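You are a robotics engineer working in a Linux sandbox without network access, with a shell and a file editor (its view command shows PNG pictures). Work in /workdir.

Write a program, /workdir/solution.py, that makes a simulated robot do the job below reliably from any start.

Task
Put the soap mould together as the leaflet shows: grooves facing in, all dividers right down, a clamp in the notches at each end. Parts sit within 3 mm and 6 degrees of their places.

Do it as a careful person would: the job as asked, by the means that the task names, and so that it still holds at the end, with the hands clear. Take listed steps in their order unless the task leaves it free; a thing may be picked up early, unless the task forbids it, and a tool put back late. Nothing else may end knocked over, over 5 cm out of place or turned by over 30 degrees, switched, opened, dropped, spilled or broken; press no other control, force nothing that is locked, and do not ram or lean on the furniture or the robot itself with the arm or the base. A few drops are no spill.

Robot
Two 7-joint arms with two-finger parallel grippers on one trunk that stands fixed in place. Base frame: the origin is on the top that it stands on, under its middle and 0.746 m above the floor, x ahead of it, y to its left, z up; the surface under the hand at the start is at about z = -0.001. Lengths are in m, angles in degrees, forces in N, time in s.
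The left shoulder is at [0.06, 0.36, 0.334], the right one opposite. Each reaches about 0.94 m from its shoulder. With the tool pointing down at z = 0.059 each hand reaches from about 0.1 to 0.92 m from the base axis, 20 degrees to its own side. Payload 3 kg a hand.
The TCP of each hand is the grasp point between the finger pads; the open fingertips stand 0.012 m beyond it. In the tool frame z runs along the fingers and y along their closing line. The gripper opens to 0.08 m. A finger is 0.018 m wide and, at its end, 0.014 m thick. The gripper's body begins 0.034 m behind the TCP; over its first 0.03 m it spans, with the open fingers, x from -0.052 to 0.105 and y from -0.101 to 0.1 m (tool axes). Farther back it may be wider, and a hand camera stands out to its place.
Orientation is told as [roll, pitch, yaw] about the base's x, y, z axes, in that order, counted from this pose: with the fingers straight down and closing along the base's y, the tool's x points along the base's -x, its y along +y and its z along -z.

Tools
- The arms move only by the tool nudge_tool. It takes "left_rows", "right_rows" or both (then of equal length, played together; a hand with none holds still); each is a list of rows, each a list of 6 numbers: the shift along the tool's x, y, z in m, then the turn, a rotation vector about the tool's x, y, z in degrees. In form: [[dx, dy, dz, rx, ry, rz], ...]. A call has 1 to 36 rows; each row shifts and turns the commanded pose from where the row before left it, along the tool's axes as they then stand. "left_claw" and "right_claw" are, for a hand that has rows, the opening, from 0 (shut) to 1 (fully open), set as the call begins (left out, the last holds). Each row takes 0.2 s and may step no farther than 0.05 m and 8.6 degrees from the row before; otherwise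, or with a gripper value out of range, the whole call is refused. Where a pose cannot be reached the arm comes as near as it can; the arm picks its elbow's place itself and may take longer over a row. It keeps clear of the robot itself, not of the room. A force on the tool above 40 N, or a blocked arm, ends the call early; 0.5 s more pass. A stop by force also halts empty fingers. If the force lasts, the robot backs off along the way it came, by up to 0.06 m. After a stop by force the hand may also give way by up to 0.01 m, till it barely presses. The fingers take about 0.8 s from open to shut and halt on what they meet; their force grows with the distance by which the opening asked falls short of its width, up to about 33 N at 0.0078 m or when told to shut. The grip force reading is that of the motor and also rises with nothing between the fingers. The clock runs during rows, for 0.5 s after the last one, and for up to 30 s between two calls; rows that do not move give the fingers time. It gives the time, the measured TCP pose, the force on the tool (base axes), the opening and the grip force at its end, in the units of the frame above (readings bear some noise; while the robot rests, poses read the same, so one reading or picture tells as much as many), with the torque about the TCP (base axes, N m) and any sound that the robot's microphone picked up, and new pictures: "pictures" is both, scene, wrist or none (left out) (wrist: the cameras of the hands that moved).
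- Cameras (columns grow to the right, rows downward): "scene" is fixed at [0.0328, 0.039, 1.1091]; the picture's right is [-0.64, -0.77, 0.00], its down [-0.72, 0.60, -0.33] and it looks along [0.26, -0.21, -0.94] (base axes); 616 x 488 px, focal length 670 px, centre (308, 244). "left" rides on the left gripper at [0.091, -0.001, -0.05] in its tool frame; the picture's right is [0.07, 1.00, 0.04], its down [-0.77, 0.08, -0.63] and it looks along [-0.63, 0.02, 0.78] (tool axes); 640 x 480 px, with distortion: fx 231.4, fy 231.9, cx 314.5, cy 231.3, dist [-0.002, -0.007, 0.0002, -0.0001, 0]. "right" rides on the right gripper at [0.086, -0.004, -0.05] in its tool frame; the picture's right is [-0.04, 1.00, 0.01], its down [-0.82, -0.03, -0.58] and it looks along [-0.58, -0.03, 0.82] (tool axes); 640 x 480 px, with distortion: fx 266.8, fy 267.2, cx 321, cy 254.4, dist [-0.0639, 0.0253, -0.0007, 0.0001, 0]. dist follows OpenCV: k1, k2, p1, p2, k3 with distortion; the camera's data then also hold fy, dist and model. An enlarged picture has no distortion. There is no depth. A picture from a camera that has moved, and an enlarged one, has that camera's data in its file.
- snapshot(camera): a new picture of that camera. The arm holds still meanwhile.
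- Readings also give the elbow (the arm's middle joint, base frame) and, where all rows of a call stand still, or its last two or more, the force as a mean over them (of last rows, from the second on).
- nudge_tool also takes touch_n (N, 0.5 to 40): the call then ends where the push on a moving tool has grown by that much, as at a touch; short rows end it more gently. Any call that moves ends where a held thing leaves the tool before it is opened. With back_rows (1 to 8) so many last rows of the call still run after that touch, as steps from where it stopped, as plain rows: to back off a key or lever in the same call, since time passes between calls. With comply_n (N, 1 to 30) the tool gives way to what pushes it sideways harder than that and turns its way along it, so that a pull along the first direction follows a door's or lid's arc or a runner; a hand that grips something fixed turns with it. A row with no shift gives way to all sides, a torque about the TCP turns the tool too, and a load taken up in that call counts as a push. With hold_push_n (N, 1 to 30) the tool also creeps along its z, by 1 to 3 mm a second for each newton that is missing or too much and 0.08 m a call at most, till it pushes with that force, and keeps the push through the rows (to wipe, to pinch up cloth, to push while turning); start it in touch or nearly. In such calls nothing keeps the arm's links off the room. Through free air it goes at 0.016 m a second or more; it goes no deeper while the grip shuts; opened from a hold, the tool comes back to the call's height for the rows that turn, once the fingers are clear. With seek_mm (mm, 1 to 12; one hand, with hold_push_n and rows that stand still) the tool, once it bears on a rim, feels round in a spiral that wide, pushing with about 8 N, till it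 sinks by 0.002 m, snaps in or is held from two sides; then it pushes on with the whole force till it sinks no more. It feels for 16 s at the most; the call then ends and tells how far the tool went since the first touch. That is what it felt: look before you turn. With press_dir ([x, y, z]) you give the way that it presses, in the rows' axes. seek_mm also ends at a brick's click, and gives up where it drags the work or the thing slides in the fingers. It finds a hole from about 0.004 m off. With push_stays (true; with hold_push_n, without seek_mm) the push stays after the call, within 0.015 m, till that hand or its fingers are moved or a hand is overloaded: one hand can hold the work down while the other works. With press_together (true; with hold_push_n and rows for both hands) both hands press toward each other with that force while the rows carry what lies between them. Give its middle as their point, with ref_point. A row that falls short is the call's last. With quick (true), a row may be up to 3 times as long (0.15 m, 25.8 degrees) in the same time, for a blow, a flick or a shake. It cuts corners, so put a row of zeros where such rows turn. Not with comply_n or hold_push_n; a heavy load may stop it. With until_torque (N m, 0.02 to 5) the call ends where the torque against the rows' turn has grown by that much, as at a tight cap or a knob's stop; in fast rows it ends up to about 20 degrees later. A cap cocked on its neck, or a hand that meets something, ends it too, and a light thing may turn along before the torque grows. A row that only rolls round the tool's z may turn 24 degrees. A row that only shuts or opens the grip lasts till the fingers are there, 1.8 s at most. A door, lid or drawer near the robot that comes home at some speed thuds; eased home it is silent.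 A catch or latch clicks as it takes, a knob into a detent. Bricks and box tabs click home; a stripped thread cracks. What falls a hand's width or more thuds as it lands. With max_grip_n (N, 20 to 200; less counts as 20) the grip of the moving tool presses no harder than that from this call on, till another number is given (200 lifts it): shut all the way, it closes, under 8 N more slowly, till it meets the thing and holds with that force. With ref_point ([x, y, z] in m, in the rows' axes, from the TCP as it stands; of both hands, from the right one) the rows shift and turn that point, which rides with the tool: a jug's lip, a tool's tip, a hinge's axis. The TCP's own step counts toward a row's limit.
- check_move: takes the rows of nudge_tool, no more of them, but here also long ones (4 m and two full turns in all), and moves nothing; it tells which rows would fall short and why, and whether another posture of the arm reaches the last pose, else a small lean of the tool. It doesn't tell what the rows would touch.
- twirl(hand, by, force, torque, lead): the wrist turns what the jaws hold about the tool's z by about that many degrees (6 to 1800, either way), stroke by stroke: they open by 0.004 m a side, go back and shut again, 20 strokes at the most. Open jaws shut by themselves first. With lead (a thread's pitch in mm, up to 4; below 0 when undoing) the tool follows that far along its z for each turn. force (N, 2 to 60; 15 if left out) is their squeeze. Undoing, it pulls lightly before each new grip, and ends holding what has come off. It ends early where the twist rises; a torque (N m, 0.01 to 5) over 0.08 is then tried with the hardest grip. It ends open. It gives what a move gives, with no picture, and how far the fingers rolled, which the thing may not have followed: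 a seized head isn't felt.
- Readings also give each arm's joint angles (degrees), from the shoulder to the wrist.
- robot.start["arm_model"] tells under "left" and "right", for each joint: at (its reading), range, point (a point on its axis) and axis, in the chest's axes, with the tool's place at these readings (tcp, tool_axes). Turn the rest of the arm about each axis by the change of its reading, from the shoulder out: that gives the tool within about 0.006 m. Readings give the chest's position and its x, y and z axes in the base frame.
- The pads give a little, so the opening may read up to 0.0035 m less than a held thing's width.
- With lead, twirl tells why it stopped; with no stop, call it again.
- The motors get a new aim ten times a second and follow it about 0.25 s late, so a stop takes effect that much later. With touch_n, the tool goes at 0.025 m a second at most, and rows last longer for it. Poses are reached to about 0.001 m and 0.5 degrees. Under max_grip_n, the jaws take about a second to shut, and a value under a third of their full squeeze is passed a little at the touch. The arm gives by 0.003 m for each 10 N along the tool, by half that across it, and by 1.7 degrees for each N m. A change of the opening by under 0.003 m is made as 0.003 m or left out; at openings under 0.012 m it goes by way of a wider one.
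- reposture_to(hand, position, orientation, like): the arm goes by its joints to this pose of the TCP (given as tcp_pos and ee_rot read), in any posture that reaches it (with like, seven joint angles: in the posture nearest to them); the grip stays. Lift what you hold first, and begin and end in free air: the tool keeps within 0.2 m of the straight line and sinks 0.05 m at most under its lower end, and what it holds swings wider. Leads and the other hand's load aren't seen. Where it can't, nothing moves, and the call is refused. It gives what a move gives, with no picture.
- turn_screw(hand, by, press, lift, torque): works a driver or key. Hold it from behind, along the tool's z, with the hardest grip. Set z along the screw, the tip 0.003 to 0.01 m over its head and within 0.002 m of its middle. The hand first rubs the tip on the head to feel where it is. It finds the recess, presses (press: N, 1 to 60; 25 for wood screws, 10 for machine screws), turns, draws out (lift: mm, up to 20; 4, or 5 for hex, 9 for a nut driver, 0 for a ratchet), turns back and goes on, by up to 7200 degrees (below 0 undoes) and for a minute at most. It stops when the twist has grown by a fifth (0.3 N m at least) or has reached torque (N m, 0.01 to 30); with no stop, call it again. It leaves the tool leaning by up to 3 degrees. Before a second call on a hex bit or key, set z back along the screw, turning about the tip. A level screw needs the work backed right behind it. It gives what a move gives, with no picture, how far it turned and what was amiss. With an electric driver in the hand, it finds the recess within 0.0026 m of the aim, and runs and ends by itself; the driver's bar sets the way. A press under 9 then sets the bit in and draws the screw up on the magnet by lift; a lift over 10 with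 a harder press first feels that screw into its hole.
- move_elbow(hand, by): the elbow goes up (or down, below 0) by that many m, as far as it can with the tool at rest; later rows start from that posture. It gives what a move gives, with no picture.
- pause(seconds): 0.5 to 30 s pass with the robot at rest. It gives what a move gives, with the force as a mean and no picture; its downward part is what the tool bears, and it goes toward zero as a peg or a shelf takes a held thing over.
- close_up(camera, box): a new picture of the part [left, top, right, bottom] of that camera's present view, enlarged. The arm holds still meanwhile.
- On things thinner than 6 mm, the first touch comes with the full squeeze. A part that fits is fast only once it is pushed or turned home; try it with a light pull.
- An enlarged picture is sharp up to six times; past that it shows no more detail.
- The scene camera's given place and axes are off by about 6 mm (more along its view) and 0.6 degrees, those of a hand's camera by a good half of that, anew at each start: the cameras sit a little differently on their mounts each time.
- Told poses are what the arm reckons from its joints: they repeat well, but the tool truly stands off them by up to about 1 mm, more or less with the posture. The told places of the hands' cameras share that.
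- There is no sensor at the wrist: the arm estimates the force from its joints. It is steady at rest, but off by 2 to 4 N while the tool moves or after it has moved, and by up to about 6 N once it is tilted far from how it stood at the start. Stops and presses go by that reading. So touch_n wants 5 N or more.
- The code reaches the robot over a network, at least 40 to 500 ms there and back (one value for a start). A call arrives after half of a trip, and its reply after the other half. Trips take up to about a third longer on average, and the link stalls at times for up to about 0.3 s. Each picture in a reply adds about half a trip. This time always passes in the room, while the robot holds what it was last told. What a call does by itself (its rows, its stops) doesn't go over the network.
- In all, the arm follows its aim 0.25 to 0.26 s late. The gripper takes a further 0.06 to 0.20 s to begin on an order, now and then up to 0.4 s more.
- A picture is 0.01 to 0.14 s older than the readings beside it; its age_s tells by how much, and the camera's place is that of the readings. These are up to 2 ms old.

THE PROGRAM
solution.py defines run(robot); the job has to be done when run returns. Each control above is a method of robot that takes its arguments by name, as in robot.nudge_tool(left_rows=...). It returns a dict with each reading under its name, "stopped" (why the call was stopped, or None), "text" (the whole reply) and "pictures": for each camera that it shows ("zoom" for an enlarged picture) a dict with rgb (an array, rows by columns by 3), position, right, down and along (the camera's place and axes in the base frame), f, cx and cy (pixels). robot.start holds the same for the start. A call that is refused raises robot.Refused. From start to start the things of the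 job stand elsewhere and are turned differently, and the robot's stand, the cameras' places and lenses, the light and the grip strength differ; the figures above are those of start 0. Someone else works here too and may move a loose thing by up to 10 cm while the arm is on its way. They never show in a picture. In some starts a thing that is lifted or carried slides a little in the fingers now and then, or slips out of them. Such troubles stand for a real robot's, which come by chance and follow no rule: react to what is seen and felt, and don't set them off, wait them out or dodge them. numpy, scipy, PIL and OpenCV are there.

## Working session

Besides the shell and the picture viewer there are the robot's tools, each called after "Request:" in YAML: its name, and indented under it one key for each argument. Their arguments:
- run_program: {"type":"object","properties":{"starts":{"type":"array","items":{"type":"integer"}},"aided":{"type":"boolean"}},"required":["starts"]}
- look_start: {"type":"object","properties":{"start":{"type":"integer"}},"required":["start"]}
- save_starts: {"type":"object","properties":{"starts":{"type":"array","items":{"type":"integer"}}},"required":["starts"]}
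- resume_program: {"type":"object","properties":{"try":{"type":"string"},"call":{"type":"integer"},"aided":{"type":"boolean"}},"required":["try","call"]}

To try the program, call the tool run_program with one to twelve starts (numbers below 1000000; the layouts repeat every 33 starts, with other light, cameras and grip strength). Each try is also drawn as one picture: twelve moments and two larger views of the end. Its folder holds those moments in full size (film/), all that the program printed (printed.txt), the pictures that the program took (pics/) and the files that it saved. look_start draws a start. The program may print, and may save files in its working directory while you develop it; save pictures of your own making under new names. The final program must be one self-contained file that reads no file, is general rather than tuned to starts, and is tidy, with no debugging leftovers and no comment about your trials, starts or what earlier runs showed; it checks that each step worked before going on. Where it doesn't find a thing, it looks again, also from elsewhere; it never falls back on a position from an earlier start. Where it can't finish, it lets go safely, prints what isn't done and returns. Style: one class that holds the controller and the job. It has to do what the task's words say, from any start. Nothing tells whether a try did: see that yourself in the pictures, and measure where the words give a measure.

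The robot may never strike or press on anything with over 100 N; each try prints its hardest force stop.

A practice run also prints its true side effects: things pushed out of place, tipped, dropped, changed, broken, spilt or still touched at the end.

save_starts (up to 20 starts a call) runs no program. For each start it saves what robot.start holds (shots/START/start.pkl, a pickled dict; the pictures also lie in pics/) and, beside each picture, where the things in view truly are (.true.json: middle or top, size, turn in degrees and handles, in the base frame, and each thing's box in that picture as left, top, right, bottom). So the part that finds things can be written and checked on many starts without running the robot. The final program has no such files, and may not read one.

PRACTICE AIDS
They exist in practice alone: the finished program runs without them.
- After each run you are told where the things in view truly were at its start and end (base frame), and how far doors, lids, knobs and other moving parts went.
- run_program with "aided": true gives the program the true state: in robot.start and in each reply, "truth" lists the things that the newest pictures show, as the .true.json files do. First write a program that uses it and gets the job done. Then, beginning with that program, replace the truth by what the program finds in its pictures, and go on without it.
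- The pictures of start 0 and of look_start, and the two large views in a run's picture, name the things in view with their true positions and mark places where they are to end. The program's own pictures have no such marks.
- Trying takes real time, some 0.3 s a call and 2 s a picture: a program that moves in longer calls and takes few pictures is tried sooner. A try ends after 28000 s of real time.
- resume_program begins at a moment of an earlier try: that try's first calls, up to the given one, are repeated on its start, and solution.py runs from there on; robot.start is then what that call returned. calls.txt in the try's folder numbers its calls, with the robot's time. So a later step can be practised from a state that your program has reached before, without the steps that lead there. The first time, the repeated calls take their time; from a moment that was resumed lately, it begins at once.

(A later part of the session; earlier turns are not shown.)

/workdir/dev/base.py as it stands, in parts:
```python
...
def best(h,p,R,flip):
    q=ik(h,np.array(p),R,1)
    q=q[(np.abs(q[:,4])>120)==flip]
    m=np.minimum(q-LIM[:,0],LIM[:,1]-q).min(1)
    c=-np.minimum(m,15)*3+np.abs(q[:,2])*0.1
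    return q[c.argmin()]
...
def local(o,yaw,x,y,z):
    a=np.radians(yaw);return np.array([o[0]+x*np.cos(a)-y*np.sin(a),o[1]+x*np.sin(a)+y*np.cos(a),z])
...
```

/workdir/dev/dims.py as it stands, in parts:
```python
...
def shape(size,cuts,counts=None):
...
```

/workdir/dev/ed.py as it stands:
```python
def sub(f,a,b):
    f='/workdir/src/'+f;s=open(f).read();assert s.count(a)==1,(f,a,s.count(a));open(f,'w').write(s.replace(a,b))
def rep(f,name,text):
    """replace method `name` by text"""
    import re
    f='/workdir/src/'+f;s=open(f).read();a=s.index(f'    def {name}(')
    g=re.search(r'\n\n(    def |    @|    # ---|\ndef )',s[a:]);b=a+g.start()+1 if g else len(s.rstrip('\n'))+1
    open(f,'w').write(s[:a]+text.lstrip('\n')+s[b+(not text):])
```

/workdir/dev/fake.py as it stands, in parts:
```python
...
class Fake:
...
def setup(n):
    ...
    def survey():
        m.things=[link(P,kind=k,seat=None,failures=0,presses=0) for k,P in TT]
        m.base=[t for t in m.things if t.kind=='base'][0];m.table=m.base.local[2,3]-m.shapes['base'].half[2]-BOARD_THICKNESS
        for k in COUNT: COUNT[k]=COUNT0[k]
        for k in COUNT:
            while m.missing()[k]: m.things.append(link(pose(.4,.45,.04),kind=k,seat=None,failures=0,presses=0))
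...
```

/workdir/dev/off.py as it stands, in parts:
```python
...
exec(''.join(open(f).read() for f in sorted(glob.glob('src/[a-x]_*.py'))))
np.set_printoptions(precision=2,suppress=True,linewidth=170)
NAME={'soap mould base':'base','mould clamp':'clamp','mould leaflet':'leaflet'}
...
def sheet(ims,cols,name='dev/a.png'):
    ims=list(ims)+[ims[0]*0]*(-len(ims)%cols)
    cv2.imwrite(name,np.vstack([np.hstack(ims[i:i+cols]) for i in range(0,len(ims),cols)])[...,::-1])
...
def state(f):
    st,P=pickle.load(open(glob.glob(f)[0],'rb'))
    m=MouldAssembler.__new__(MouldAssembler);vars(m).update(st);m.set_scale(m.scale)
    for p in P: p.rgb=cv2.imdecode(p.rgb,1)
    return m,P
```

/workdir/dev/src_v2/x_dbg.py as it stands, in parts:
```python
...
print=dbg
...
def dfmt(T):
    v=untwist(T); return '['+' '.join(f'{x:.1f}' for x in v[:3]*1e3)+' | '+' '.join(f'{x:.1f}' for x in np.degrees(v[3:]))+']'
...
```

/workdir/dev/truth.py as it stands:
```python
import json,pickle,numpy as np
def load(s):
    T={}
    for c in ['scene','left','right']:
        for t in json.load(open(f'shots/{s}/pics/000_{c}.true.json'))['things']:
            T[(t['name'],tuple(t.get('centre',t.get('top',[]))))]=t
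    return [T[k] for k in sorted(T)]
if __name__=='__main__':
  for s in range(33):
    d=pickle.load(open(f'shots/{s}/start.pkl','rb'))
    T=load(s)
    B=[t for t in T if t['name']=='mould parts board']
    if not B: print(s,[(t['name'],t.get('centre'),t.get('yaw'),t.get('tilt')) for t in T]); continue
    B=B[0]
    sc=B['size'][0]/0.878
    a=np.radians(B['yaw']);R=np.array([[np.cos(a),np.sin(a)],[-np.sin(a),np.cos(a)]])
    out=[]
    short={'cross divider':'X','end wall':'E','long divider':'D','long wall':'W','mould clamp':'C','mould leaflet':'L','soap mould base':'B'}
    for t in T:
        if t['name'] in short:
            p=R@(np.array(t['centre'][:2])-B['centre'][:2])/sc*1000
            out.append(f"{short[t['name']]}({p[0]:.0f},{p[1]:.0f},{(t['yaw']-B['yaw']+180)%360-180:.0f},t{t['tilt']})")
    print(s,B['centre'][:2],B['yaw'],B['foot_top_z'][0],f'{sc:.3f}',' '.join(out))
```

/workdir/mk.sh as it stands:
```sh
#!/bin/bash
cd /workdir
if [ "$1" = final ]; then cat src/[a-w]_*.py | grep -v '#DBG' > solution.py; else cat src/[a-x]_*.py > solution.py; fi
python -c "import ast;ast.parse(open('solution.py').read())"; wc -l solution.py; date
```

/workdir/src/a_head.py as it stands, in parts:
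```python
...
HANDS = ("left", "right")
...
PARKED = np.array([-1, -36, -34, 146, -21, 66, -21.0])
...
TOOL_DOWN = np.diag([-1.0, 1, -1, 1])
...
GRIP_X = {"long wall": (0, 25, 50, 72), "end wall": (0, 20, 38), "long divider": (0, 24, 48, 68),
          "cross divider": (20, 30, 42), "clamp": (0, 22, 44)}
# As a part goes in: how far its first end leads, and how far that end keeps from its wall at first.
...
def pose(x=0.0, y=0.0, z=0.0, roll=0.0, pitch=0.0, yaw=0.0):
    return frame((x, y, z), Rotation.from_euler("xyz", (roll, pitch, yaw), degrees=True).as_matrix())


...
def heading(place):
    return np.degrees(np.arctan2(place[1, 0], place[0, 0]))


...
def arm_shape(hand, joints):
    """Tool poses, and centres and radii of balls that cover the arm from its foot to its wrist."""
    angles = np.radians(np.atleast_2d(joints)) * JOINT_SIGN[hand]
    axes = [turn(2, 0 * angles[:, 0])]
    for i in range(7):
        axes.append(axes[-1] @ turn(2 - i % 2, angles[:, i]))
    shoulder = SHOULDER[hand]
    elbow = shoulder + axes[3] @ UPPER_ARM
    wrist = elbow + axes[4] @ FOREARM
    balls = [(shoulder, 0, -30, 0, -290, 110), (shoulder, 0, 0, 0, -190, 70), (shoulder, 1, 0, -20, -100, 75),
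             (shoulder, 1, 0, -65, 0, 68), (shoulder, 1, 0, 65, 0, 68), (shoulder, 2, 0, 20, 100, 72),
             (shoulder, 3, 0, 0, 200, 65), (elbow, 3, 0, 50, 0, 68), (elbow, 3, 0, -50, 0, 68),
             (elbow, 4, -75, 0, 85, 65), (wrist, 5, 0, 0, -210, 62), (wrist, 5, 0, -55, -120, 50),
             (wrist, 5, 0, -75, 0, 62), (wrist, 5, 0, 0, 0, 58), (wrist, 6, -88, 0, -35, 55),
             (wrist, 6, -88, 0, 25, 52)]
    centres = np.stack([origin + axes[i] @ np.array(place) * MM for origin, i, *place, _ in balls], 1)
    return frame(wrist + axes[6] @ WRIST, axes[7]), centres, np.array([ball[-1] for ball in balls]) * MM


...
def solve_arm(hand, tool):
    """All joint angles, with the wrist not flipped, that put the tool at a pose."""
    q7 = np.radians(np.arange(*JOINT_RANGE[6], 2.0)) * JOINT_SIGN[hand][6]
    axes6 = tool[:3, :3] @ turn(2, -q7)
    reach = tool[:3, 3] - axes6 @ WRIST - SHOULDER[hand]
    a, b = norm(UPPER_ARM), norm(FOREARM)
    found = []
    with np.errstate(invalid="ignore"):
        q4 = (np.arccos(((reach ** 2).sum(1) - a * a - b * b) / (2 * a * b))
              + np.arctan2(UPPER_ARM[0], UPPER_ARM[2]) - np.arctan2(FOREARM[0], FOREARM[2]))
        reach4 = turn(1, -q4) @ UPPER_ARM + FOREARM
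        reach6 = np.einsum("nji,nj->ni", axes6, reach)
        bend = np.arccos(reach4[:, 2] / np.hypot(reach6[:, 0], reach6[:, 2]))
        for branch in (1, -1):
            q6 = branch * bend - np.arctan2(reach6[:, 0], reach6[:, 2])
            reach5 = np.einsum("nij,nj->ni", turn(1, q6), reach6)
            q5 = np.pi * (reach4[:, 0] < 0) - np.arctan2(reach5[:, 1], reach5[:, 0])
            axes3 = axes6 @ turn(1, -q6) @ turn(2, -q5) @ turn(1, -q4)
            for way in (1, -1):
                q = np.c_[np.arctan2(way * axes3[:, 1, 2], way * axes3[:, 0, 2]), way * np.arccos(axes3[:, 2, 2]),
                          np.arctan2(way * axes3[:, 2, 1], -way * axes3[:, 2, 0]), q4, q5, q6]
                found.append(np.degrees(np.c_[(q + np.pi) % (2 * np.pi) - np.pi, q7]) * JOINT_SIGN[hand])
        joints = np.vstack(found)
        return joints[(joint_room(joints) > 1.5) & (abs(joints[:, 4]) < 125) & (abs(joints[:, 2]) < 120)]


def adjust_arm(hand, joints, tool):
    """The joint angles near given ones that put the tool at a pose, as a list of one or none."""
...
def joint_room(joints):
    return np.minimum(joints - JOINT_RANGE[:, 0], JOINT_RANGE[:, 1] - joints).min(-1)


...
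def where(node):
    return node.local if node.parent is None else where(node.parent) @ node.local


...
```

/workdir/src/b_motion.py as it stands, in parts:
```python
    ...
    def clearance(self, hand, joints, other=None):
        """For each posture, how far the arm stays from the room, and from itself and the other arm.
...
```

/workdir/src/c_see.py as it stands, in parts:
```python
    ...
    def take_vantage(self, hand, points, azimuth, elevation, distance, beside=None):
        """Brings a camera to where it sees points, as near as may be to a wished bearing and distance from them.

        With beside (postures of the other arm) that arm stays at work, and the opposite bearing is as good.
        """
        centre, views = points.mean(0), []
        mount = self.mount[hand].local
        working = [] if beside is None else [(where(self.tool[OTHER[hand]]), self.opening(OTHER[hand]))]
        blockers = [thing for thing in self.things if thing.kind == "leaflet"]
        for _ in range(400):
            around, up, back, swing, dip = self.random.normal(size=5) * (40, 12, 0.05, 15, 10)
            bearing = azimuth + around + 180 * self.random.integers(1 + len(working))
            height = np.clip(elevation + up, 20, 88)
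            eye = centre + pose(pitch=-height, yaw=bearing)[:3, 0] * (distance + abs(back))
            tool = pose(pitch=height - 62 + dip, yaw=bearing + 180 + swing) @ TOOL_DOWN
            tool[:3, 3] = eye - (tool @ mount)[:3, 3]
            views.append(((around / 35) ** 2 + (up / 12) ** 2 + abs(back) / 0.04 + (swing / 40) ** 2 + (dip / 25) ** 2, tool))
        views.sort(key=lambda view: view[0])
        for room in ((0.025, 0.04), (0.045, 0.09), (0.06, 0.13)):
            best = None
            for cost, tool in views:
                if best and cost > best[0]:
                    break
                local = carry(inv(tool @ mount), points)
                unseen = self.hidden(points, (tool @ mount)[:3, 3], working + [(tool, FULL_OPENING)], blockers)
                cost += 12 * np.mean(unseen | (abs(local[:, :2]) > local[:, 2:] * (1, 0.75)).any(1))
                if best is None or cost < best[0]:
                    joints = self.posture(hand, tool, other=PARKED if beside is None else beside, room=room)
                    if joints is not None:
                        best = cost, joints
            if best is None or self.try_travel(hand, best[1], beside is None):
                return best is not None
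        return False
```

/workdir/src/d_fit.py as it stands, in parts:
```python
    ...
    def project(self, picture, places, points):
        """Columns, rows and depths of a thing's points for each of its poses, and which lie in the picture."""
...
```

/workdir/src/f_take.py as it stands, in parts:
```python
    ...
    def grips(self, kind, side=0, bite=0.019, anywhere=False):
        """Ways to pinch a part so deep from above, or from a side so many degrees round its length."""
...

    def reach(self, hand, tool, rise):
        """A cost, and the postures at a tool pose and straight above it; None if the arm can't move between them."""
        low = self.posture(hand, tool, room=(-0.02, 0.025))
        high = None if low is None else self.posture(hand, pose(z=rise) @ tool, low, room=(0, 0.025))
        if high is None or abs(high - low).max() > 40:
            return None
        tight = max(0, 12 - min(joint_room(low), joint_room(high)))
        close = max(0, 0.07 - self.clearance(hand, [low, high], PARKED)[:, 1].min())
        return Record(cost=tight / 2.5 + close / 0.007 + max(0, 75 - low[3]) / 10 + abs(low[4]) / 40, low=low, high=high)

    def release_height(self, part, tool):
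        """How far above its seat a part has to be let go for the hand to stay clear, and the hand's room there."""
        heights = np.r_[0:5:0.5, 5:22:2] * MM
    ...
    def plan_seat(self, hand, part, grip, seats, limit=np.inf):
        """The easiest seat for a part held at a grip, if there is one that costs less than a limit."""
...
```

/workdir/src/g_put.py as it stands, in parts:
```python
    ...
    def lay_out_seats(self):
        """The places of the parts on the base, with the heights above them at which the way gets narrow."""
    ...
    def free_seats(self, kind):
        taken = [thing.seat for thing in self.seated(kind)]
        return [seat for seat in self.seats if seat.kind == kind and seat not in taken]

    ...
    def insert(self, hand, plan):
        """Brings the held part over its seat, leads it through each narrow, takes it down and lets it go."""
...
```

```bash
cd /workdir && sed -i 's/^np.set_printoptions/print=builtins.print\nnp.set_printoptions/' dev/off.py; export OPENBLAS_NUM_THREADS=1; (timeout 550 python dev/fake.py 0 5 9 13 27 > /tmp/f1 2>&1 &  timeout 550 python dev/fake.py 4 6 12 19 22 > /tmp/f2 2>&1; wait); cat /tmp/f1 /tmp/f2 | cut -c1-420
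```

```text
0 33s lw:r0.0 w27 lw:r2.9 w30 ew:l3.1 w22 ew:l7.6 w28 ld:r0.0 w30 cd:l4.4 w25 cd:r7.1 w37 cd:r7.4 w27 cc:r9.4 w26 cc:r14.2 w36 
5 19s lw:r0.0 w31 lw:r3.0 w28 ew:l0.0 w27 ew:l3.7 w35 ld:r0.3 w31 cd:r2.2 w26 cd:r2.9 w31 cd:l3.8 w30 cc:r5.2 w29 cc:r4.0 HANDOVER w22 
9 23s lw:r0.0 w27 lw:l5.1 w28 ew:l9.4 w24 ew:l12.0 w27 ld:l0.0 w28 cd:r7.3 w29 cd:r7.9 w33 cd:r8.1 w28 cc:r8.2 w33 cc:r13.6 w26 
13 35s lw:r0.0 w29 lw:r0.0 w29 ew:l7.3 w27 ew:r12.9 w29 ld:r0.1 w32 cd:l6.8 w25 cd:l8.1 w24 cd:r9.0 w35 cc:r12.0 w47 Mishap: no hand can take a clamp
Mishap: no hand can take a clamp
Not done: clamp

27 17s lw:l17.2 w39 lw:r6.4 w25 ew:r0.0 w27 ew:r3.5 w27 ld:l3.3 w34 cd:r1.0 w26 cd:l1.2 w33 cd:l2.4 w32 cc:l1.7 w31 cc:l6.2 w27 
4 23s lw:r0.0 w30 lw:r2.3 w28 ew:l4.1 w32 ew:l6.3 w36 ld:r0.0 w28 cd:l3.3 w24 cd:l4.6 w27 cd:l7.6 w29 cc:r8.8 w41 cc:r15.9 w29 
6 28s lw:r5.6 w30 lw:l27.1 w20 ew:l0.0 w30! ew:r7.3 w30 ld:r2.0 w24 cd:l2.3 w28 cd:r5.1 w39 cd:l5.3 w29 cc:l7.1 w24 cc:l12.2 w32! 
12 23s lw:r2.2 w39 lw:r5.6 w31 ew:l1.9 w31 ew:r6.5 w34 ld:r2.5 w24 cd:l1.6 w29 cd:l6.5 w34 cd:l2.2 w27 cc:l2.3 w27 cc:r13.7 w31 
19 20s lw:r1.6 w29 lw:r5.1 w26 ew:l2.8 w26 ew:l6.2 w30 ld:r0.0 w31 cd:l2.3 w22 cd:l3.8 w30 cd:l1.2 w28 cc:r8.0 w23 cc:r11.7 w33 
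22 23s lw:r0.0 w34 lw:r3.4 w29 ew:l0.0 w29 ew:r8.8 w32 ld:r0.6 w29 cd:l2.7 w28 cd:l4.1 w28 cd:l4.9 w27 cc:r7.8 w21 cc:r11.5 w25 
```

```bash
cd /workdir && cat > dev/t2.py <<'E'
import sys;sys.argv=['x']
exec(open('dev/fake.py').read())
m,r=setup(13);m.survey();m.lay_out_seats()
parts=[t for t in m.things if t.kind=='clamp'];part=parts[0]
print([where(p)[:3,3] for p in parts])
for seat in m.free_seats('clamp'):
    print((where(m.base)@seat.ways[0])[:3,3]*1e3)
seat=min(m.free_seats('clamp'),key=lambda s:(where(m.base)@s.ways[0])[0,3])
GRIP_X['clamp']=(0,22,44,60)
for g in m.grips('clamp'):
    o=[]
    for h in HANDS:
        p=m.plan_seat(h,part,g.tool,[seat])
        if p: o.append((h,round(p.cost,1),p.postures[0].round().tolist(),[(lambda r:r and round(r.cost,1))(m.reach(h,where(q)@g.tool,.1)) for q in parts]))
    if o: print(dfmt(g.tool@TOOL_DOWN),round(g.cost,1),o)
E
python dev/t2.py 2>&1 | sed 's/np.float64//g' | cut -c1-300
```

```text
[array([ 0.21, -0.51,  0.01]), array([ 0.22, -0.41,  0.01])]
[157.37  25.5   49.66]
[374.63   6.5   49.66]
[-55.4 0.0 17.8 | 0.0 0.0 0.0] 2.2 [('left', (5.0), [-29.0, 29.0, 77.0, 166.0, -77.0, 29.0, 27.0], [None, None]), ('right', (0.0), [75.0, 16.0, 2.0, 146.0, -1.0, 18.0, -187.0], [None, None])]
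[-55.4 0.0 17.8 | 0.0 0.0 180.0] 3.7 [('left', (5.0), [-29.0, 29.0, 77.0, 166.0, -77.0, 29.0, -153.0], [None, None]), ('right', (0.0), [75.0, 16.0, 2.0, 146.0, -1.0, 18.0, -7.0], [None, None])]
[-55.4 0.0 18.9 | 0.0 -10.0 0.0] 3.6 [('right', (0.1), [76.0, 18.0, 1.0, 139.0, -3.0, 33.0, -185.0], [None, None])]
[-55.4 0.0 18.9 | -15.7 -0.0 179.3] 5.1 [('right', (0.1), [76.0, 18.0, 1.0, 139.0, -3.0, 33.0, -5.0], [None, None])]
[-55.4 0.0 18.9 | 0.0 10.0 0.0] 3.6 [('left', (2.9), [56.0, 1.0, 13.0, 168.0, -13.0, 21.0, -13.0], [None, None]), ('right', (0.0), [71.0, 16.0, 6.0, 151.0, -0.0, 3.0, -189.0], [None, None])]
[-55.4 0.0 18.9 | 15.7 0.0 179.3] 5.1 [('left', (2.9), [56.0, 1.0, 13.0, 168.0, -13.0, 21.0, -193.0], [None, None]), ('right', (0.0), [71.0, 16.0, 6.0, 151.0, -0.0, 3.0, -9.0], [None, None])]
[-55.4 0.0 19.5 | 0.0 -20.0 0.0] 5.0 [('right', (3.0), [79.0, 21.0, -1.0, 132.0, -3.0, 47.0, -185.0], [None, None])]
[-55.4 0.0 19.5 | -31.3 -0.0 177.3] 6.5 [('right', (3.0), [79.0, 21.0, -1.0, 132.0, -3.0, 47.0, -5.0], [None, None])]
[-55.4 0.0 19.5 | 0.0 20.0 0.0] 5.0 [('left', (2.4), [80.0, 4.0, -7.0, 161.0, -13.0, 34.0, -11.0], [None, None]), ('right', (2.6), [71.0, 19.0, 1.0, 155.0, -18.0, -14.0, -175.0], [None, None])]
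[-55.4 0.0 19.5 | 31.3 0.0 177.3] 6.5 [('left', (2.4), [80.0, 4.0, -7.0, 161.0, -13.0, 34.0, -191.0], [None, None]), ('right', (2.6), [71.0, 19.0, 1.0, 155.0, -18.0, -14.0, 5.0], [None, None])]
[-40.7 0.0 17.8 | 0.0 0.0 0.0] 1.6 [('left', (4.1), [67.0, 2.0, 4.0, 171.0, -1.0, 7.0, -23.0], [None, None]), ('right', (0.0), [78.0, 15.0, -1.0, 149.0, 1.0, 17.0, -189.0], [None, None])]
[-40.7 0.0 17.8 | 0.0 0.0 180.0] 3.1 [('left', (4.1), [67.0, 2.0, 4.0, 171.0, -1.0, 7.0, -203.0], [None, None]), ('right', (0.0), [78.0, 15.0, -1.0, 149.0, 1.0, 17.0, -9.0], [None, None])]
[-40.7 0.0 18.9 | 0.0 -10.0 0.0] 3.0 [('right', (0.1), [75.0, 16.0, 2.0, 142.0, -4.0, 32.0, -185.0], [None, None])]
[-40.7 0.0 18.9 | -15.7 -0.0 179.3] 4.5 [('right', (0.1), [75.0, 16.0, 2.0, 142.0, -4.0, 32.0, -5.0], [None, None])]
[-40.7 0.0 18.9 | 0.0 10.0 0.0] 3.0 [('left', (4.9), [66.0, 3.0, 4.0, 165.0, -12.0, 22.0, -13.0], [None, None]), ('right', (3.1), [70.0, 15.0, 6.0, 154.0, 2.0, 1.0, -191.0], [None, None])]
[-40.7 0.0 18.9 | 15.7 0.0 179.3] 4.5 [('left', (4.9), [66.0, 3.0, 4.0, 165.0, -12.0, 22.0, -193.0], [None, None]), ('right', (3.1), [70.0, 15.0, 6.0, 154.0, 2.0, 1.0, -11.0], [None, None])]
[-40.7 0.0 19.5 | 0.0 -20.0 0.0] 4.4 [('left', (4.7), [130.0, 8.0, -47.0, 161.0, 125.0, 12.0, -135.0], [None, (8.6)]), ('right', (1.4), [79.0, 20.0, -1.0, 135.0, -3.0, 46.0, -185.0], [None, None])]
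[-40.7 0.0 19.5 | -31.3 -0.0 177.3] 5.9 [('left', (4.7), [130.0, 8.0, -47.0, 161.0, 125.0, 12.0, 45.0], [None, (9.0)]), ('right', (1.4), [79.0, 20.0, -1.0, 135.0, -3.0, 46.0, -5.0], [None, None])]
[-40.7 0.0 19.5 | 0.0 20.0 0.0] 4.4 [('left', (6.7), [79.0, 5.0, -6.0, 159.0, -12.0, 35.0, -11.0], [None, None])]
[-40.7 0.0 19.5 | 31.3 0.0 177.3] 5.9 [('left', (6.7), [79.0, 5.0, -6.0, 159.0, -12.0, 35.0, -191.0], [None, None])]
[-40.7 0.0 19.7 | 0.0 -32.0 0.0] 6.1 [('right', (6.2), [75.0, 25.0, 3.0, 125.0, -5.0, 62.0, -183.0], [None, (3.4)])]
[-40.7 0.0 19.7 | -49.6 -0.0 173.0] 7.6 [('right', (6.2), [75.0, 25.0, 3.0, 125.0, -5.0, 62.0, -3.0], [None, (4.9)])]
[-20.3 0.0 17.8 | 0.0 0.0 0.0] 0.8 [('left', (8.3), [74.0, 4.0, -1.0, 168.0, 1.0, 8.0, -23.0], [None, None]), ('right', (5.6), [77.0, 13.0, -0.0, 152.0, 0.0, 15.0, -189.0], [None, None])]
[-20.3 0.0 17.8 | 0.0 0.0 180.0] 2.3 [('left', (8.3), [74.0, 4.0, -1.0, 168.0, 1.0, 8.0, -203.0], [None, None]), ('right', (5.6), [77.0, 13.0, -0.0, 152.0, 0.0, 15.0, -9.0], [None, None])]
[-20.3 0.0 18.9 | 0.0 -10.0 0.0] 2.2 [('right', (2.9), [74.0, 14.0, 2.0, 146.0, -4.0, 30.0, -185.0], [None, None])]
[-20.3 0.0 18.9 | -15.7 -0.0 179.3] 3.7 [('right', (2.9), [74.0, 14.0, 2.0, 146.0, -4.0, 30.0, -5.0], [None, None])]
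[-20.3 0.0 19.5 | 0.0 -20.0 0.0] 3.6 [('right', (0.2), [78.0, 17.0, -1.0, 139.0, -3.0, 44.0, -185.0], [None, None])]
[-20.3 0.0 19.5 | -31.3 -0.0 177.3] 5.1 [('right', (0.2), [78.0, 17.0, -1.0, 139.0, -3.0, 44.0, -5.0], [None, None])]
[-20.3 0.0 19.7 | 0.0 -32.0 0.0] 5.3 [('right', (4.4), [75.0, 23.0, 3.0, 129.0, -6.0, 60.0, -183.0], [None, None])]
[-20.3 0.0 19.7 | -49.6 -0.0 173.0] 6.8 [('right', (4.4), [75.0, 23.0, 3.0, 129.0, -6.0, 60.0, -3.0], [None, None])]
[0.0 0.0 18.9 | 0.0 -10.0 0.0] 1.4 [('left', (20.7), [90.0, 18.0, -32.0, 147.0, -123.0, -18.0, 91.0], [None, None]), ('right', (14.9), [79.0, 11.0, -3.0, 150.0, -2.0, 29.0, -187.0], [None, None])]
[0.0 0.0 18.9 | -15.7 -0.0 179.3] 1.4 [('left', (20.0), [89.0, 17.0, -30.0, 146.0, -125.0, -17.0, -87.0], [None, None]), ('right', (14.9), [79.0, 11.0, -3.0, 150.0, -2.0, 29.0, -7.0], [None, None])]
[0.0 0.0 18.9 | 0.0 10.0 0.0] 1.4 [('left', (20.0), [89.0, 17.0, -30.0, 146.0, -125.0, -17.0, -87.0], [None, None]), ('right', (14.9), [79.0, 11.0, -3.0, 150.0, -2.0, 29.0, -7.0], [None, None])]
[0.0 0.0 18.9 | 15.7 0.0 179.3] 1.4 [('left', (20.7), [90.0, 18.0, -32.0, 147.0, -123.0, -18.0, 91.0], [None, None]), ('right', (14.9), [79.0, 11.0, -3.0, 150.0, -2.0, 29.0, -187.0], [None, None])]
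[0.0 0.0 19.5 | 0.0 -20.0 0.0] 2.8 [('right', (6.1), [78.0, 15.0, -1.0, 142.0, -4.0, 42.0, -185.0], [None, None])]
[0.0 0.0 19.5 | -31.3 -0.0 177.3] 2.8 [('right', (6.1), [78.0, 15.0, -1.0, 142.0, -4.0, 42.0, -5.0], [None, None])]
[0.0 0.0 19.5 | 0.0 20.0 0.0] 2.8 [('right', (6.1), [78.0, 15.0, -1.0, 142.0, -4.0, 42.0, -5.0], [None, None])]
[0.0 0.0 19.5 | 31.3 0.0 177.3] 2.8 [('right', (6.1), [78.0, 15.0, -1.0, 142.0, -4.0, 42.0, -185.0], [None, None])]
[0.0 0.0 19.7 | 0.0 -32.0 0.0] 4.5 [('right', (5.8), [74.0, 21.0, 3.0, 133.0, -6.0, 58.0, -183.0], [None, None])]
[0.0 0.0 19.7 | -49.6 -0.0 173.0] 4.5 [('right', (5.8), [74.0, 21.0, 3.0, 133.0, -6.0, 58.0, -3.0], [None, None])]
[0.0 0.0 19.7 | 0.0 32.0 0.0] 4.5 [('right', (5.8), [74.0, 21.0, 3.0, 133.0, -6.0, 58.0, -3.0], [None, None])]
[0.0 0.0 19.7 | 49.6 0.0 173.0] 4.5 [('right', (5.8), [74.0, 21.0, 3.0, 133.0, -6.0, 58.0, -183.0], [None, None])]
[20.3 0.0 17.8 | 0.0 0.0 0.0] 2.3 [('left', (8.3), [74.0, 4.0, -1.0, 168.0, 1.0, 8.0, -203.0], [None, None]), ('right', (5.6), [77.0, 13.0, -0.0, 152.0, 0.0, 15.0, -9.0], [None, None])]
[20.3 0.0 17.8 | 0.0 0.0 180.0] 0.8 [('left', (8.3), [74.0, 4.0, -1.0, 168.0, 1.0, 8.0, -23.0], [None, None]), ('right', (5.6), [77.0, 13.0, -0.0, 152.0, 0.0, 15.0, -189.0], [None, None])]
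[20.3 0.0 18.9 | 0.0 10.0 0.0] 3.7 [('right', (2.9), [74.0, 14.0, 2.0, 146.0, -4.0, 30.0, -5.0], [None, None])]
[20.3 0.0 18.9 | 15.7 0.0 179.3] 2.2 [('right', (2.9), [74.0, 14.0, 2.0, 146.0, -4.0, 30.0, -185.0], [None, None])]
[20.3 0.0 19.5 | 0.0 20.0 0.0] 5.1 [('right', (0.2), [78.0, 17.0, -1.0, 139.0, -3.0, 44.0, -5.0], [None, None])]
[20.3 0.0 19.5 | 31.3 0.0 177.3] 3.6 [('right', (0.2), [78.0, 17.0, -1.0, 139.0, -3.0, 44.0, -185.0], [None, None])]
[20.3 0.0 19.7 | 0.0 32.0 0.0] 6.8 [('right', (4.4), [75.0, 23.0, 3.0, 129.0, -6.0, 60.0, -3.0], [None, None])]
[20.3 0.0 19.7 | 49.6 0.0 173.0] 5.3 [('right', (4.4), [75.0, 23.0, 3.0, 129.0, -6.0, 60.0, -183.0], [None, None])]
[40.7 0.0 17.8 | 0.0 0.0 0.0] 3.1 [('left', (4.1), [67.0, 2.0, 4.0, 171.0, -1.0, 7.0, -203.0], [None, None]), ('right', (0.0), [78.0, 15.0, -1.0, 149.0, 1.0, 17.0, -9.0], [None, None])]
[40.7 0.0 17.8 | 0.0 0.0 180.0] 1.6 [('left', (4.1), [67.0, 2.0, 4.0, 171.0, -1.0, 7.0, -23.0], [None, None]), ('right', (0.0), [78.0, 15.0, -1.0, 149.0, 1.0, 17.0, -189.0], [None, None])]
[40.7 0.0 18.9 | 0.0 -10.0 0.0] 4.5 [('left', (4.9), [66.0, 3.0, 4.0, 165.0, -12.0, 22.0, -193.0], [None, None]), ('right', (3.1), [70.0, 15.0, 6.0, 154.0, 2.0, 1.0, -11.0], [None, None])]
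[40.7 0.0 18.9 | -15.7 -0.0 179.3] 3.0 [('left', (4.9), [66.0, 3.0, 4.0, 165.0, -12.0, 22.0, -13.0], [None, None]), ('right', (3.1), [70.0, 15.0, 6.0, 154.0, 2.0, 1.0, -191.0], [None, None])]
[40.7 0.0 18.9 | 0.0 10.0 0.0] 4.5 [('right', (0.1), [75.0, 16.0, 2.0, 142.0, -4.0, 32.0, -5.0], [None, None])]
[40.7 0.0 18.9 | 15.7 0.0 179.3] 3.0 [('right', (0.1), [75.0, 16.0, 2.0, 142.0, -4.0, 32.0, -185.0], [None, None])]
[40.7 0.0 19.5 | 0.0 -20.0 0.0] 5.9 [('left', (6.7), [79.0, 5.0, -6.0, 159.0, -12.0, 35.0, -191.0], [None, None])]
[40.7 0.0 19.5 | -31.3 -0.0 177.3] 4.4 [('left', (6.7), [79.0, 5.0, -6.0, 159.0, -12.0, 35.0, -11.0], [None, None])]
[40.7 0.0 19.5 | 0.0 20.0 0.0] 5.9 [('left', (4.7), [130.0, 8.0, -47.0, 161.0, 125.0, 12.0, 45.0], [None, None]), ('right', (1.4), [79.0, 20.0, -1.0, 135.0, -3.0, 46.0, -5.0], [None, None])]
[40.7 0.0 19.5 | 31.3 0.0 177.3] 4.4 [('left', (4.7), [130.0, 8.0, -47.0, 161.0, 125.0, 12.0, -135.0], [None, None]), ('right', (1.4), [79.0, 20.0, -1.0, 135.0, -3.0, 46.0, -185.0], [None, None])]
[40.7 0.0 19.7 | 0.0 32.0 0.0] 7.6 [('right', (6.2), [75.0, 25.0, 3.0, 125.0, -5.0, 62.0, -3.0], [None, None])]
[40.7 0.0 19.7 | 49.6 0.0 173.0] 6.1 [('right', (6.2), [75.0, 25.0, 3.0, 125.0, -5.0, 62.0, -183.0], [None, None])]
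[55.4 0.0 17.8 | 0.0 0.0 0.0] 3.7 [('left', (5.0), [-29.0, 29.0, 77.0, 166.0, -77.0, 29.0, -153.0], [None, None]), ('right', (0.0), [75.0, 16.0, 2.0, 146.0, -1.0, 18.0, -7.0], [None, None])]
[55.4 0.0 17.8 | 0.0 0.0 180.0] 2.2 [('left', (5.0), [-29.0, 29.0, 77.0, 166.0, -77.0, 29.0, 27.0], [None, None]), ('right', (0.0), [75.0, 16.0, 2.0, 146.0, -1.0, 18.0, -187.0], [None, None])]
[55.4 0.0 18.9 | 0.0 -10.0 0.0] 5.1 [('left', (2.9), [56.0, 1.0, 13.0, 168.0, -13.0, 21.0, -193.0], [None, None]), ('right', (0.0), [71.0, 16.0, 6.0, 151.0, -0.0, 3.0, -9.0], [None, None])]
[55.4 0.0 18.9 | -15.7 -0.0 179.3] 3.6 [('left', (2.9), [56.0, 1.0, 13.0, 168.0, -13.0, 21.0, -13.0], [None, None]), ('right', (0.0), [71.0, 16.0, 6.0, 151.0, -0.0, 3.0, -189.0], [None, None])]
[55.4 0.0 18.9 | 0.0 10.0 0.0] 5.1 [('right', (0.1), [76.0, 18.0, 1.0, 139.0, -3.0, 33.0, -5.0], [None, None])]
[55.4 0.0 18.9 | 15.7 0.0 179.3] 3.6 [('right', (0.1), [76.0, 18.0, 1.0, 139.0, -3.0, 33.0, -185.0], [None, None])]
[55.4 0.0 19.5 | 0.0 -20.0 0.0] 6.5 [('left', (2.4), [80.0, 4.0, -7.0, 161.0, -13.0, 34.0, -191.0], [None, None]), ('right', (2.6), [71.0, 19.0, 1.0, 155.0, -18.0, -14.0, 5.0], [None, None])]
[55.4 0.0 19.5 | -31.3 -0.0 177.3] 5.0 [('left', (2.4), [80.0, 4.0, -7.0, 161.0, -13.0, 34.0, -11.0], [None, None]), ('right', (2.6), [71.0, 19.0, 1.0, 155.0, -18.0, -14.0, -175.0], [None, None])]
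[55.4 0.0 19.5 | 0.0 20.0 0.0] 6.5 [('right', (3.0), [79.0, 21.0, -1.0, 132.0, -3.0, 47.0, -5.0], [None, None])]
[55.4 0.0 19.5 | 31.3 0.0 177.3] 5.0 [('right', (3.0), [79.0, 21.0, -1.0, 132.0, -3.0, 47.0, -185.0], [None, None])]
```

```bash
cd /workdir && cat > dev/t3.py <<'E'
exec(open('dev/off.py').read())
m,P=state('runs/017_start45/d001*');ims=[]
for i in (14,20,22,24):
    p=P[i];im=p.rgb.copy();a=np.linspace(0,2*np.pi,90)
    for r,z,c in((.075,0,(255,0,0)),(.075,.05,(0,255,0)),(.11,0,(255,255,0))):
        x,y,_,ok=m.project(p,np.eye(4),np.c_[.06+r*np.cos(a),-.36+r*np.sin(a),z+0*a])
        for u,v in zip(x[ok],y[ok]): cv2.circle(im,(int(u),int(v)),1,c,-1)
    ims.append(im[::-1,::-1][240:])
sheet(ims,2)
a=cv2.imread('dev/a.png');f=sorted(glob.glob('runs/016_start5/film/*'))[-1];b=cv2.imread(f);b=cv2.resize(b,(800,b.shape[0]*800//b.shape[1]))
cv2.imwrite('dev/b.png',b)
E
python dev/t3.py
```

```text
(no output)
```

View /workdir/dev/a.png

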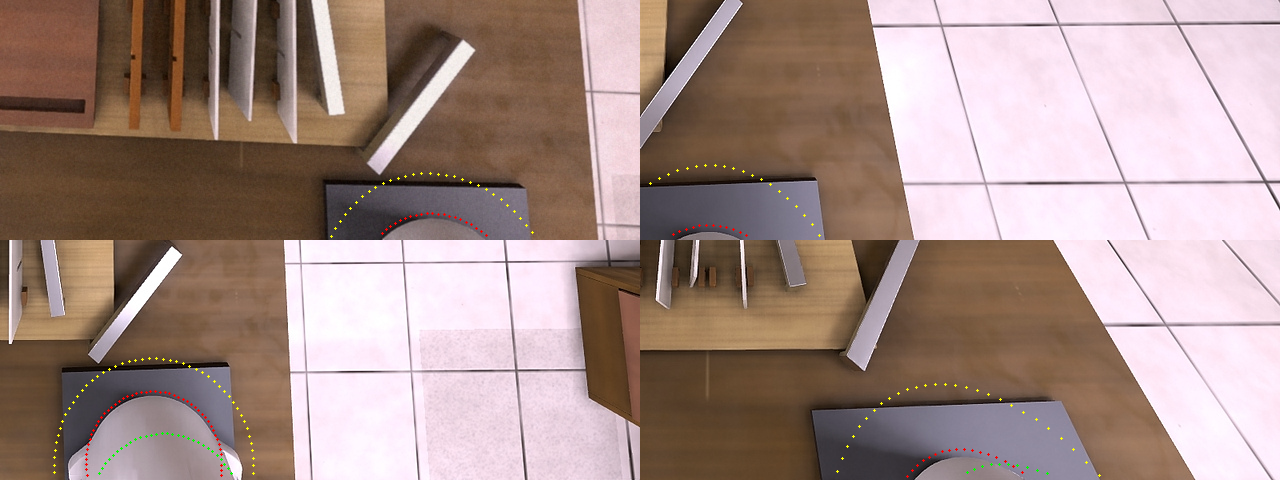

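```bash
cd /workdir && cat > dev/t2.py <<'E'
import sys;sys.argv=['x']
exec(open('dev/fake.py').read().replace("exec(open('dev/off.py').read())","exec(open('dev/off.py').read().replace('open(f).read()','open(f).read().replace(\"< 125\",\"< 185\").replace(\"< 120\",\"< 185\")'))"))
m,r=setup(13);m.survey();m.lay_out_seats()
parts=[t for t in m.things if t.kind=='clamp'];part=parts[0];print(heading(where(part)))
GRIP_X['clamp']=(0,22,44,58);out=[]
for g in m.grips('clamp'):
    for h in HANDS:
        J=solve_arm(h,where(part)@g.tool)
        if len(J) and g.tool[0,0]<0:
            C=m.clearance(h,J,PARKED);i=np.minimum(C[:,1],C[:,0]+.05).argmax();R=m.reach(h,where(part)@g.tool,.1)
            out.append((round(C[i,1]*1e3),h,dfmt(g.tool@TOOL_DOWN),len(J),J[i].round().tolist(),R and round(float(R.cost),1)))
for o in sorted(out,reverse=True)[:24:2]: print(*o)
E
python dev/t2.py 2>&1 | cut -c1-200
```

```text
-139.0
63 right [-53.6 0.0 19.7 | 0.0 -32.0 0.0] 106 [-12.0, 10.0, -9.0, 168.0, -58.0, 32.0, -185.0] None
55 right [-40.7 0.0 19.7 | 0.0 -32.0 0.0] 114 [1.0, 35.0, -1.0, 146.0, 138.0, -30.0, 1.0] None
50 right [-40.7 0.0 19.5 | 0.0 -20.0 0.0] 126 [41.0, 46.0, -66.0, 157.0, -115.0, -26.0, -127.0] None
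46 right [-40.7 0.0 18.9 | 0.0 -10.0 0.0] 119 [-14.0, 21.0, 5.0, 159.0, 126.0, -12.0, 5.0] 9.8
43 right [-20.3 0.0 19.7 | 0.0 -32.0 0.0] 112 [-2.0, 10.0, -26.0, 170.0, -64.0, 28.0, -185.0] None
40 right [-20.3 0.0 19.5 | 0.0 -20.0 0.0] 129 [34.0, 41.0, -65.0, 158.0, -118.0, -21.0, -129.0] None
37 right [-40.7 0.0 18.9 | 0.0 10.0 0.0] 174 [-59.0, 15.0, 33.0, 164.0, 122.0, 1.0, -9.0] 9.4
34 right [0.0 0.0 19.7 | 0.0 -32.0 0.0] 110 [6.0, 11.0, -39.0, 171.0, -68.0, 26.0, -185.0] None
33 right [-20.3 0.0 17.8 | 0.0 0.0 0.0] 110 [-20.0, 15.0, 2.0, 165.0, 120.0, -1.0, 1.0] None
31 right [0.0 0.0 19.5 | 0.0 -20.0 0.0] 123 [37.0, 48.0, -71.0, 164.0, -100.0, -26.0, -151.0] None
28 right [0.0 0.0 18.9 | 0.0 -10.0 0.0] 124 [-1.0, 21.0, -48.0, 162.0, -123.0, -7.0, -145.0] 11.9
27 right [-20.3 0.0 19.5 | 0.0 20.0 0.0] 178 [-105.0, 29.0, 25.0, 160.0, -131.0, -7.0, -171.0] 12.6
```

```bash
cd /workdir && python - <<'E'
import sys;sys.path.insert(0,'dev')
from ed import *
sub('a_head.py','"""All joint angles, with the wrist not flipped, that put the tool at a pose."""','"""All joint angles that put the tool at a pose, the last joint taken in steps."""')
sub('a_head.py','(abs(joints[:, 4]) < 125)','(abs(joints[:, 4]) < 145)')
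sub('a_head.py','"clamp": (0, 22, 44)}','"clamp": (0, 22, 42, 56)}')
sub('a_head.py','(shoulder, 0, -30, 0, -290, 110)','(shoulder, 0, -30, 0, -310, 105)')
rep('b_motion.py','posture','''
    def postures(self, hand, tool, near=None, other=PARKED, room=(0.01, 0.02)):
        """Some postures with enough clearance for a tool pose, the easiest first; or the nearest to a given one."""
        if near is None:
            joints = solve_arm(hand, tool)
            cost = (abs(joints[:, 2]) + 0.3 * abs(joints[:, 4]) + 0.1 * abs(joints[:, 0])
                    - 6 * np.minimum(joint_room(joints), 14))
            joints = joints[np.argsort(cost)[[i * (i + 1) for i in range(10) if i * (i + 1) < len(cost)]]]
        else:
            joints = adjust_arm(hand, near, tool)
        return joints[(self.clearance(hand, joints, other) >= room).all(1)] if len(joints) else joints

    def posture(self, *args, **options):
        return next(iter(self.postures(*args, **options)), None)
''')
rep('f_take.py','reach','''
    def reach(self, hand, tool, rise):
        """A cost, and the postures at a tool pose and straight above it; None if the arm can't move between them."""
        for low in self.postures(hand, tool, room=(-0.02, 0.02)):
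            high = self.posture(hand, pose(z=rise) @ tool, low, room=(0, 0.02))
            if high is not None and abs(high - low).max() < 40:
                tight = max(0, 12 - min(joint_room(low), joint_room(high)))
                close = max(0, 0.07 - self.clearance(hand, [low, high], PARKED)[:, 1].min())
                cost = tight / 2.5 + close / 0.007 + max(0, 75 - low[3]) / 10 + abs(low[4]) / 40
                return Record(cost=cost, low=low, high=high)
        return None
''')
E
export OPENBLAS_NUM_THREADS=1; (timeout 570 python dev/fake.py 13 0 1 2 3 7 8 9 11 14 16 17 > /tmp/f1 2>&1 &  timeout 570 python dev/fake.py 18 20 21 23 24 25 26 28 29 30 31 32 15 > /tmp/f2 2>&1; wait); cat /tmp/f1 /tmp/f2 | sed 's/ w[23][0-9] / /g;s/\.[0-9]//g' | cut -c1-420
```

```text
13 89s lw:r0 lw:r0 ew:l7 ew:r12 ld:r0 cd:l6 cd:l7 cd:r8 cc:r11 w45 cc:r11 cc:r10 
0 39s lw:r0 lw:r2 ew:l3 ew:l7 ld:r0 cd:l4 cd:r7 w37!!!!!! cd:r7 cc:r9 cc:r11 
1 29s lw:r3 lw:l3 w36!!!!!! ew:r1 ew:r1 ld:l2 cd:l0 cd:l1 cd:l2 cc:l5 cc:l6 
2 20s lw:r0 lw:r6 ew:l1 ew:l5 ld:r1 cd:r2 cd:r2 cd:r3 cc:r1 cc:r3 
3 21s lw:l0 lw:r5 ew:r0 ew:l3 ld:l1 cd:l0 cd:l1 cd:l1 cc:l3 cc:l8 
7 17s lw:r1 lw:r6 ew:l1 ew:l9 ld:r0 cd:l0 cd:l0 cd:l1 cc:r1 cc:r3 
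8 44s lw:r0 lw:r2 ew:l4 ew:l6 ld:r0 cd:l4 cd:r6 cd:r7 cc:r7 cc:r13 
9 48s lw:r0 lw:l4 SHORT ew:l8 ew:l11 ld:l0 cd:r7 cd:r7 cd:r8 cc:r8 w40 cc:r11 
11 29s lw:l4 lw:r4 ew:r0 ew:r3 ld:l3 cd:l0 cd:l1 cd:l3 cc:l6 cc:l8 
14 24s lw:r4 w34! lw:r7 ew:l1 ew:r5 ld:r0 cd:l0 cd:l0 cd:l0 cc:l1 cc:r5 
16 36s lw:r2 w40 lw:r6 ew:l2 ew:l5 ld:l1 cd:l1 cd:l1 cd:l2 cc:r4 cc:r9 
17 21s lw:r0 lw:r5 ew:l0 ew:l3 ld:r0 cd:r2 cd:r2 cd:r2 cc:r1 cc:r4 
18 45s lw:r0 lw:r8 ew:l8 ew:l9 ld:r1 cd:l6 cd:l7 cd:r9 cc:r6 cc:r9 
20 22s lw:r1 lw:r7 ew:l0 ew:l3 ld:r0 cd:l0 cd:l0 cd:l2 cc:r2 cc:r5 
21 24s lw:r3 lw:r3 ew:l0 ew:r5 ld:l2 cd:l0 cd:l0 cd:l2 cc:l4 cc:l7 
23 27s lw:r0 lw:r5 ew:l4 ew:l5 ld:r0 cd:l1 cd:l2 cd:l3 cc:r3 cc:r7 
24 25s lw:r1 lw:r7 ew:l2 ew:l3 ld:r0 cd:l0 cd:l1 cd:l1 cc:r4 cc:r7 
25 17s lw:r1 lw:r6 ew:l1 ew:l2 ld:r0 cd:l0 cd:l0 cd:l2 cc:r1 cc:r4 
26 22s lw:r0 lw:r5 ew:l0 ew:l3 ld:r1 cd:r2 cd:r2 cd:r3 cc:r1 cc:r4 
28 29s lw:l1 lw:r2 ew:l1 ew:l4 ld:r0 w31! cd:l1 cd:l2 cd:l3 cc:l3 cc:r10 
29 31s lw:r1 lw:r6 ew:l2 ew:l4 ld:r0 cd:l0 cd:l0 cd:l1 cc:l3 cc:l9 
30 25s lw:r5 lw:r9 ew:l1 ew:l6 ld:r0 cd:l0 cd:l0 cd:l1 cc:l3 cc:r6 
31 30s lw:r2 lw:r8 ew:l0 ew:l4 ld:r1 cd:l0 cd:l0 cd:l2 cc:l2 cc:l4 
32 23s lw:r0 lw:r2 ew:l0 ew:l2 ld:r0 cd:l0 cd:l1 cd:r3 cc:r2 cc:r4 
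15 26s lw:r2 lw:r5 ew:l2 ew:l3 ld:r0 cd:l0 cd:l1 cd:l1 cc:l2 cc:r7 
```

```bash
cd /workdir && python - <<'E'
import sys;sys.path.insert(0,'dev')
from ed import *
sub('c_see.py','''                cost += 12 * np.mean(unseen | (abs(local[:, :2]) > local[:, 2:] * (1, 0.75)).any(1))
                if best is None or cost < best[0]:
''','''                unseen = np.mean(unseen | (abs(local[:, :2]) > local[:, 2:] * (1, 0.75)).any(1))
                cost += 20 * unseen
                if unseen <= 0.5 and (best is None or cost < best[0]):
''')
sub('c_see.py','range(400)','range(700)')
E
export OPENBLAS_NUM_THREADS=1; (timeout 570 python dev/fake.py 13 -v > /tmp/f1 2>&1 &  timeout 570 python dev/fake.py 0 1 > /tmp/f2 2>&1; wait); cat /tmp/f2;  grep -v '^   m' /tmp/f1 | tail -32 | cut -c1-130
```

```text
0 47s lw:r0.0 w30 lw:r2.9 w25 ew:l3.1 w24 ew:l7.6 w31 ld:r0.0 w28 cd:l4.4 w27 cd:r7.1 w36 cd:r7.4 w30 cc:r9.4 w27 cc:r11.9 w30 
1 30s lw:r3.3 w27 lw:l3.9 w31 ew:r1.2 w29 ew:r1.8 w29 ld:l2.8 w30 cd:l0.7 w29 cd:l1.5 w31 cd:l2.6 w29 cc:l5.7 w27 cc:l6.7 w28 
over 0 [[-0.0, 0.0, -0.0], [-0.0, 0.0, -0.0]] ([124.8, -0.0, 0.0], [-0.0, 0.0, 14.8])
IN   0 0 [[-0.0, 0.0, -3.5], [-0.0, 0.0, -3.5]] ([124.8, -0.0, 0.0], [-0.0, 0.0, 14.8])
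over 1 [[-0.0, 0.0, -0.0], [-0.0, 0.0, -0.0]] ([124.8, -0.0, 0.0], [-0.0, 0.0, 12.8])
IN   1 0 [[-0.0, 0.0, -3.5], [-0.0, 0.0, -3.5]] ([124.8, -0.0, 0.0], [-0.0, 0.0, 12.8])
DOWN 0.0 [[-0.0, 0.0, -0.0], [-0.0, 0.0, -0.0]]
SEAT True [[-0.0, 0.0, -0.0], [-0.0, 0.0, -0.0]]
FETCH clamp right 11.5 clock 0 real 39 cpu 39 call 0
grasp 55 right clamp 0.8 100 [0.0 -0.0 0.0 | 0.0 0.0 0.0] grip [-51.8 0.0 19.7 | 0.0 -32.0 0.0]
  width 0.014786206896551725 0.0148 0 [-0.0 -0.0 -0.0 | 0.0 0.0 -0.0] [0, 0, 0]
  pull 0.0 [0. 0. 0.]
over 0 [[0.0, 0.0, -0.0], [0.0, 0.0, -0.0]] ([124.8, -0.0, -0.0], [0.0, -0.0, 7.4])
IN   0 0 [[0.0, -0.0, -3.5], [0.0, -0.0, -3.5]] ([124.8, -0.0, -0.0], [0.0, -0.0, 7.4])
over 1 [[0.0, -0.0, 0.0], [0.0, -0.0, 0.0]] ([124.8, -0.0, -0.0], [0.0, -0.0, 7.4])
IN   1 0 [[0.0, -0.0, -3.5], [0.0, -0.0, -3.5]] ([124.8, -0.0, -0.0], [0.0, -0.0, 7.4])
SEAT True [[0.0, -0.0, 2.0], [0.0, -0.0, 2.0]]
PRESS clamp left [0. 0.] real 51 cpu 51 call 0
update 62 6 base:80/100 cross :80/100 cross :80/100 cross :80/100 end wa:80/100 end wa:80/100 long d:80/100 long w:80/100 long w:8
FETCH clamp right 11.7 clock 0 real 55 cpu 55 call 0
grasp 63 right clamp 0.8 100 [0.0 0.0 0.0 | 0.0 0.0 0.0] grip [-51.8 0.0 18.9 | 0.0 10.0 0.0]
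  width 0.014786206896551725 0.0148 0 [-0.0 0.0 -0.0 | -0.0 -0.0 0.0] [0, 0, 0]
  pull 0.0 [0. 0. 0.]
over 0 [[-0.0, -0.0, 0.0], [-0.0, -0.0, 0.0]] ([124.8, -0.0, -0.0], [0.0, -0.0, 7.4])
IN   0 0 [[0.0, -0.0, -3.5], [0.0, -0.0, -3.5]] ([124.8, -0.0, -0.0], [0.0, -0.0, 7.4])
over 1 [[-0.0, -0.0, 0.0], [-0.0, -0.0, 0.0]] ([124.8, -0.0, -0.0], [0.0, -0.0, 7.4])
IN   1 0 [[0.0, -0.0, -3.5], [0.0, -0.0, -3.5]] ([124.8, -0.0, -0.0], [0.0, -0.0, 7.4])
SEAT True [[0.0, -0.0, 2.0], [0.0, -0.0, 2.0]]
PRESS clamp right [0. 0.] real 57 cpu 57 call 0
PRESS clamp right [0. 0.] real 71 cpu 71 call 0
update 70 3 base:80/100 cross :80/100 cross :80/100 cross :80/100 end wa:80/100 end wa:80/100 long d:80/100 long w:80/100 long w:8
update 71 6 base:80/100 cross :80/100 cross :80/100 cross :80/100 end wa:80/100 end wa:80/100 long d:80/100 long w:80/100 long w:8
cross divider [-0.0 0.0 -0.0 | 0.0 -0.0 -0.0]; cross divider [-0.0 0.0 -0.0 | 0.0 0.0 -0.0]; cross divider [0.0 -0.0 -0.0 | -0.0 -
13 81s lw:r0.0 w30 lw:r0.0 w28 ew:l7.3 w25 ew:r12.9 w26 ld:r0.1 w30 cd:l6.8 w27 cd:l7.8 w27 cd:r8.9 w30 cc:r11.5 w38 cc:r11.7 w31 
```

```bash
cd /workdir && ./mk.sh
```

```text
1608 solution.py
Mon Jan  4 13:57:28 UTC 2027
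```

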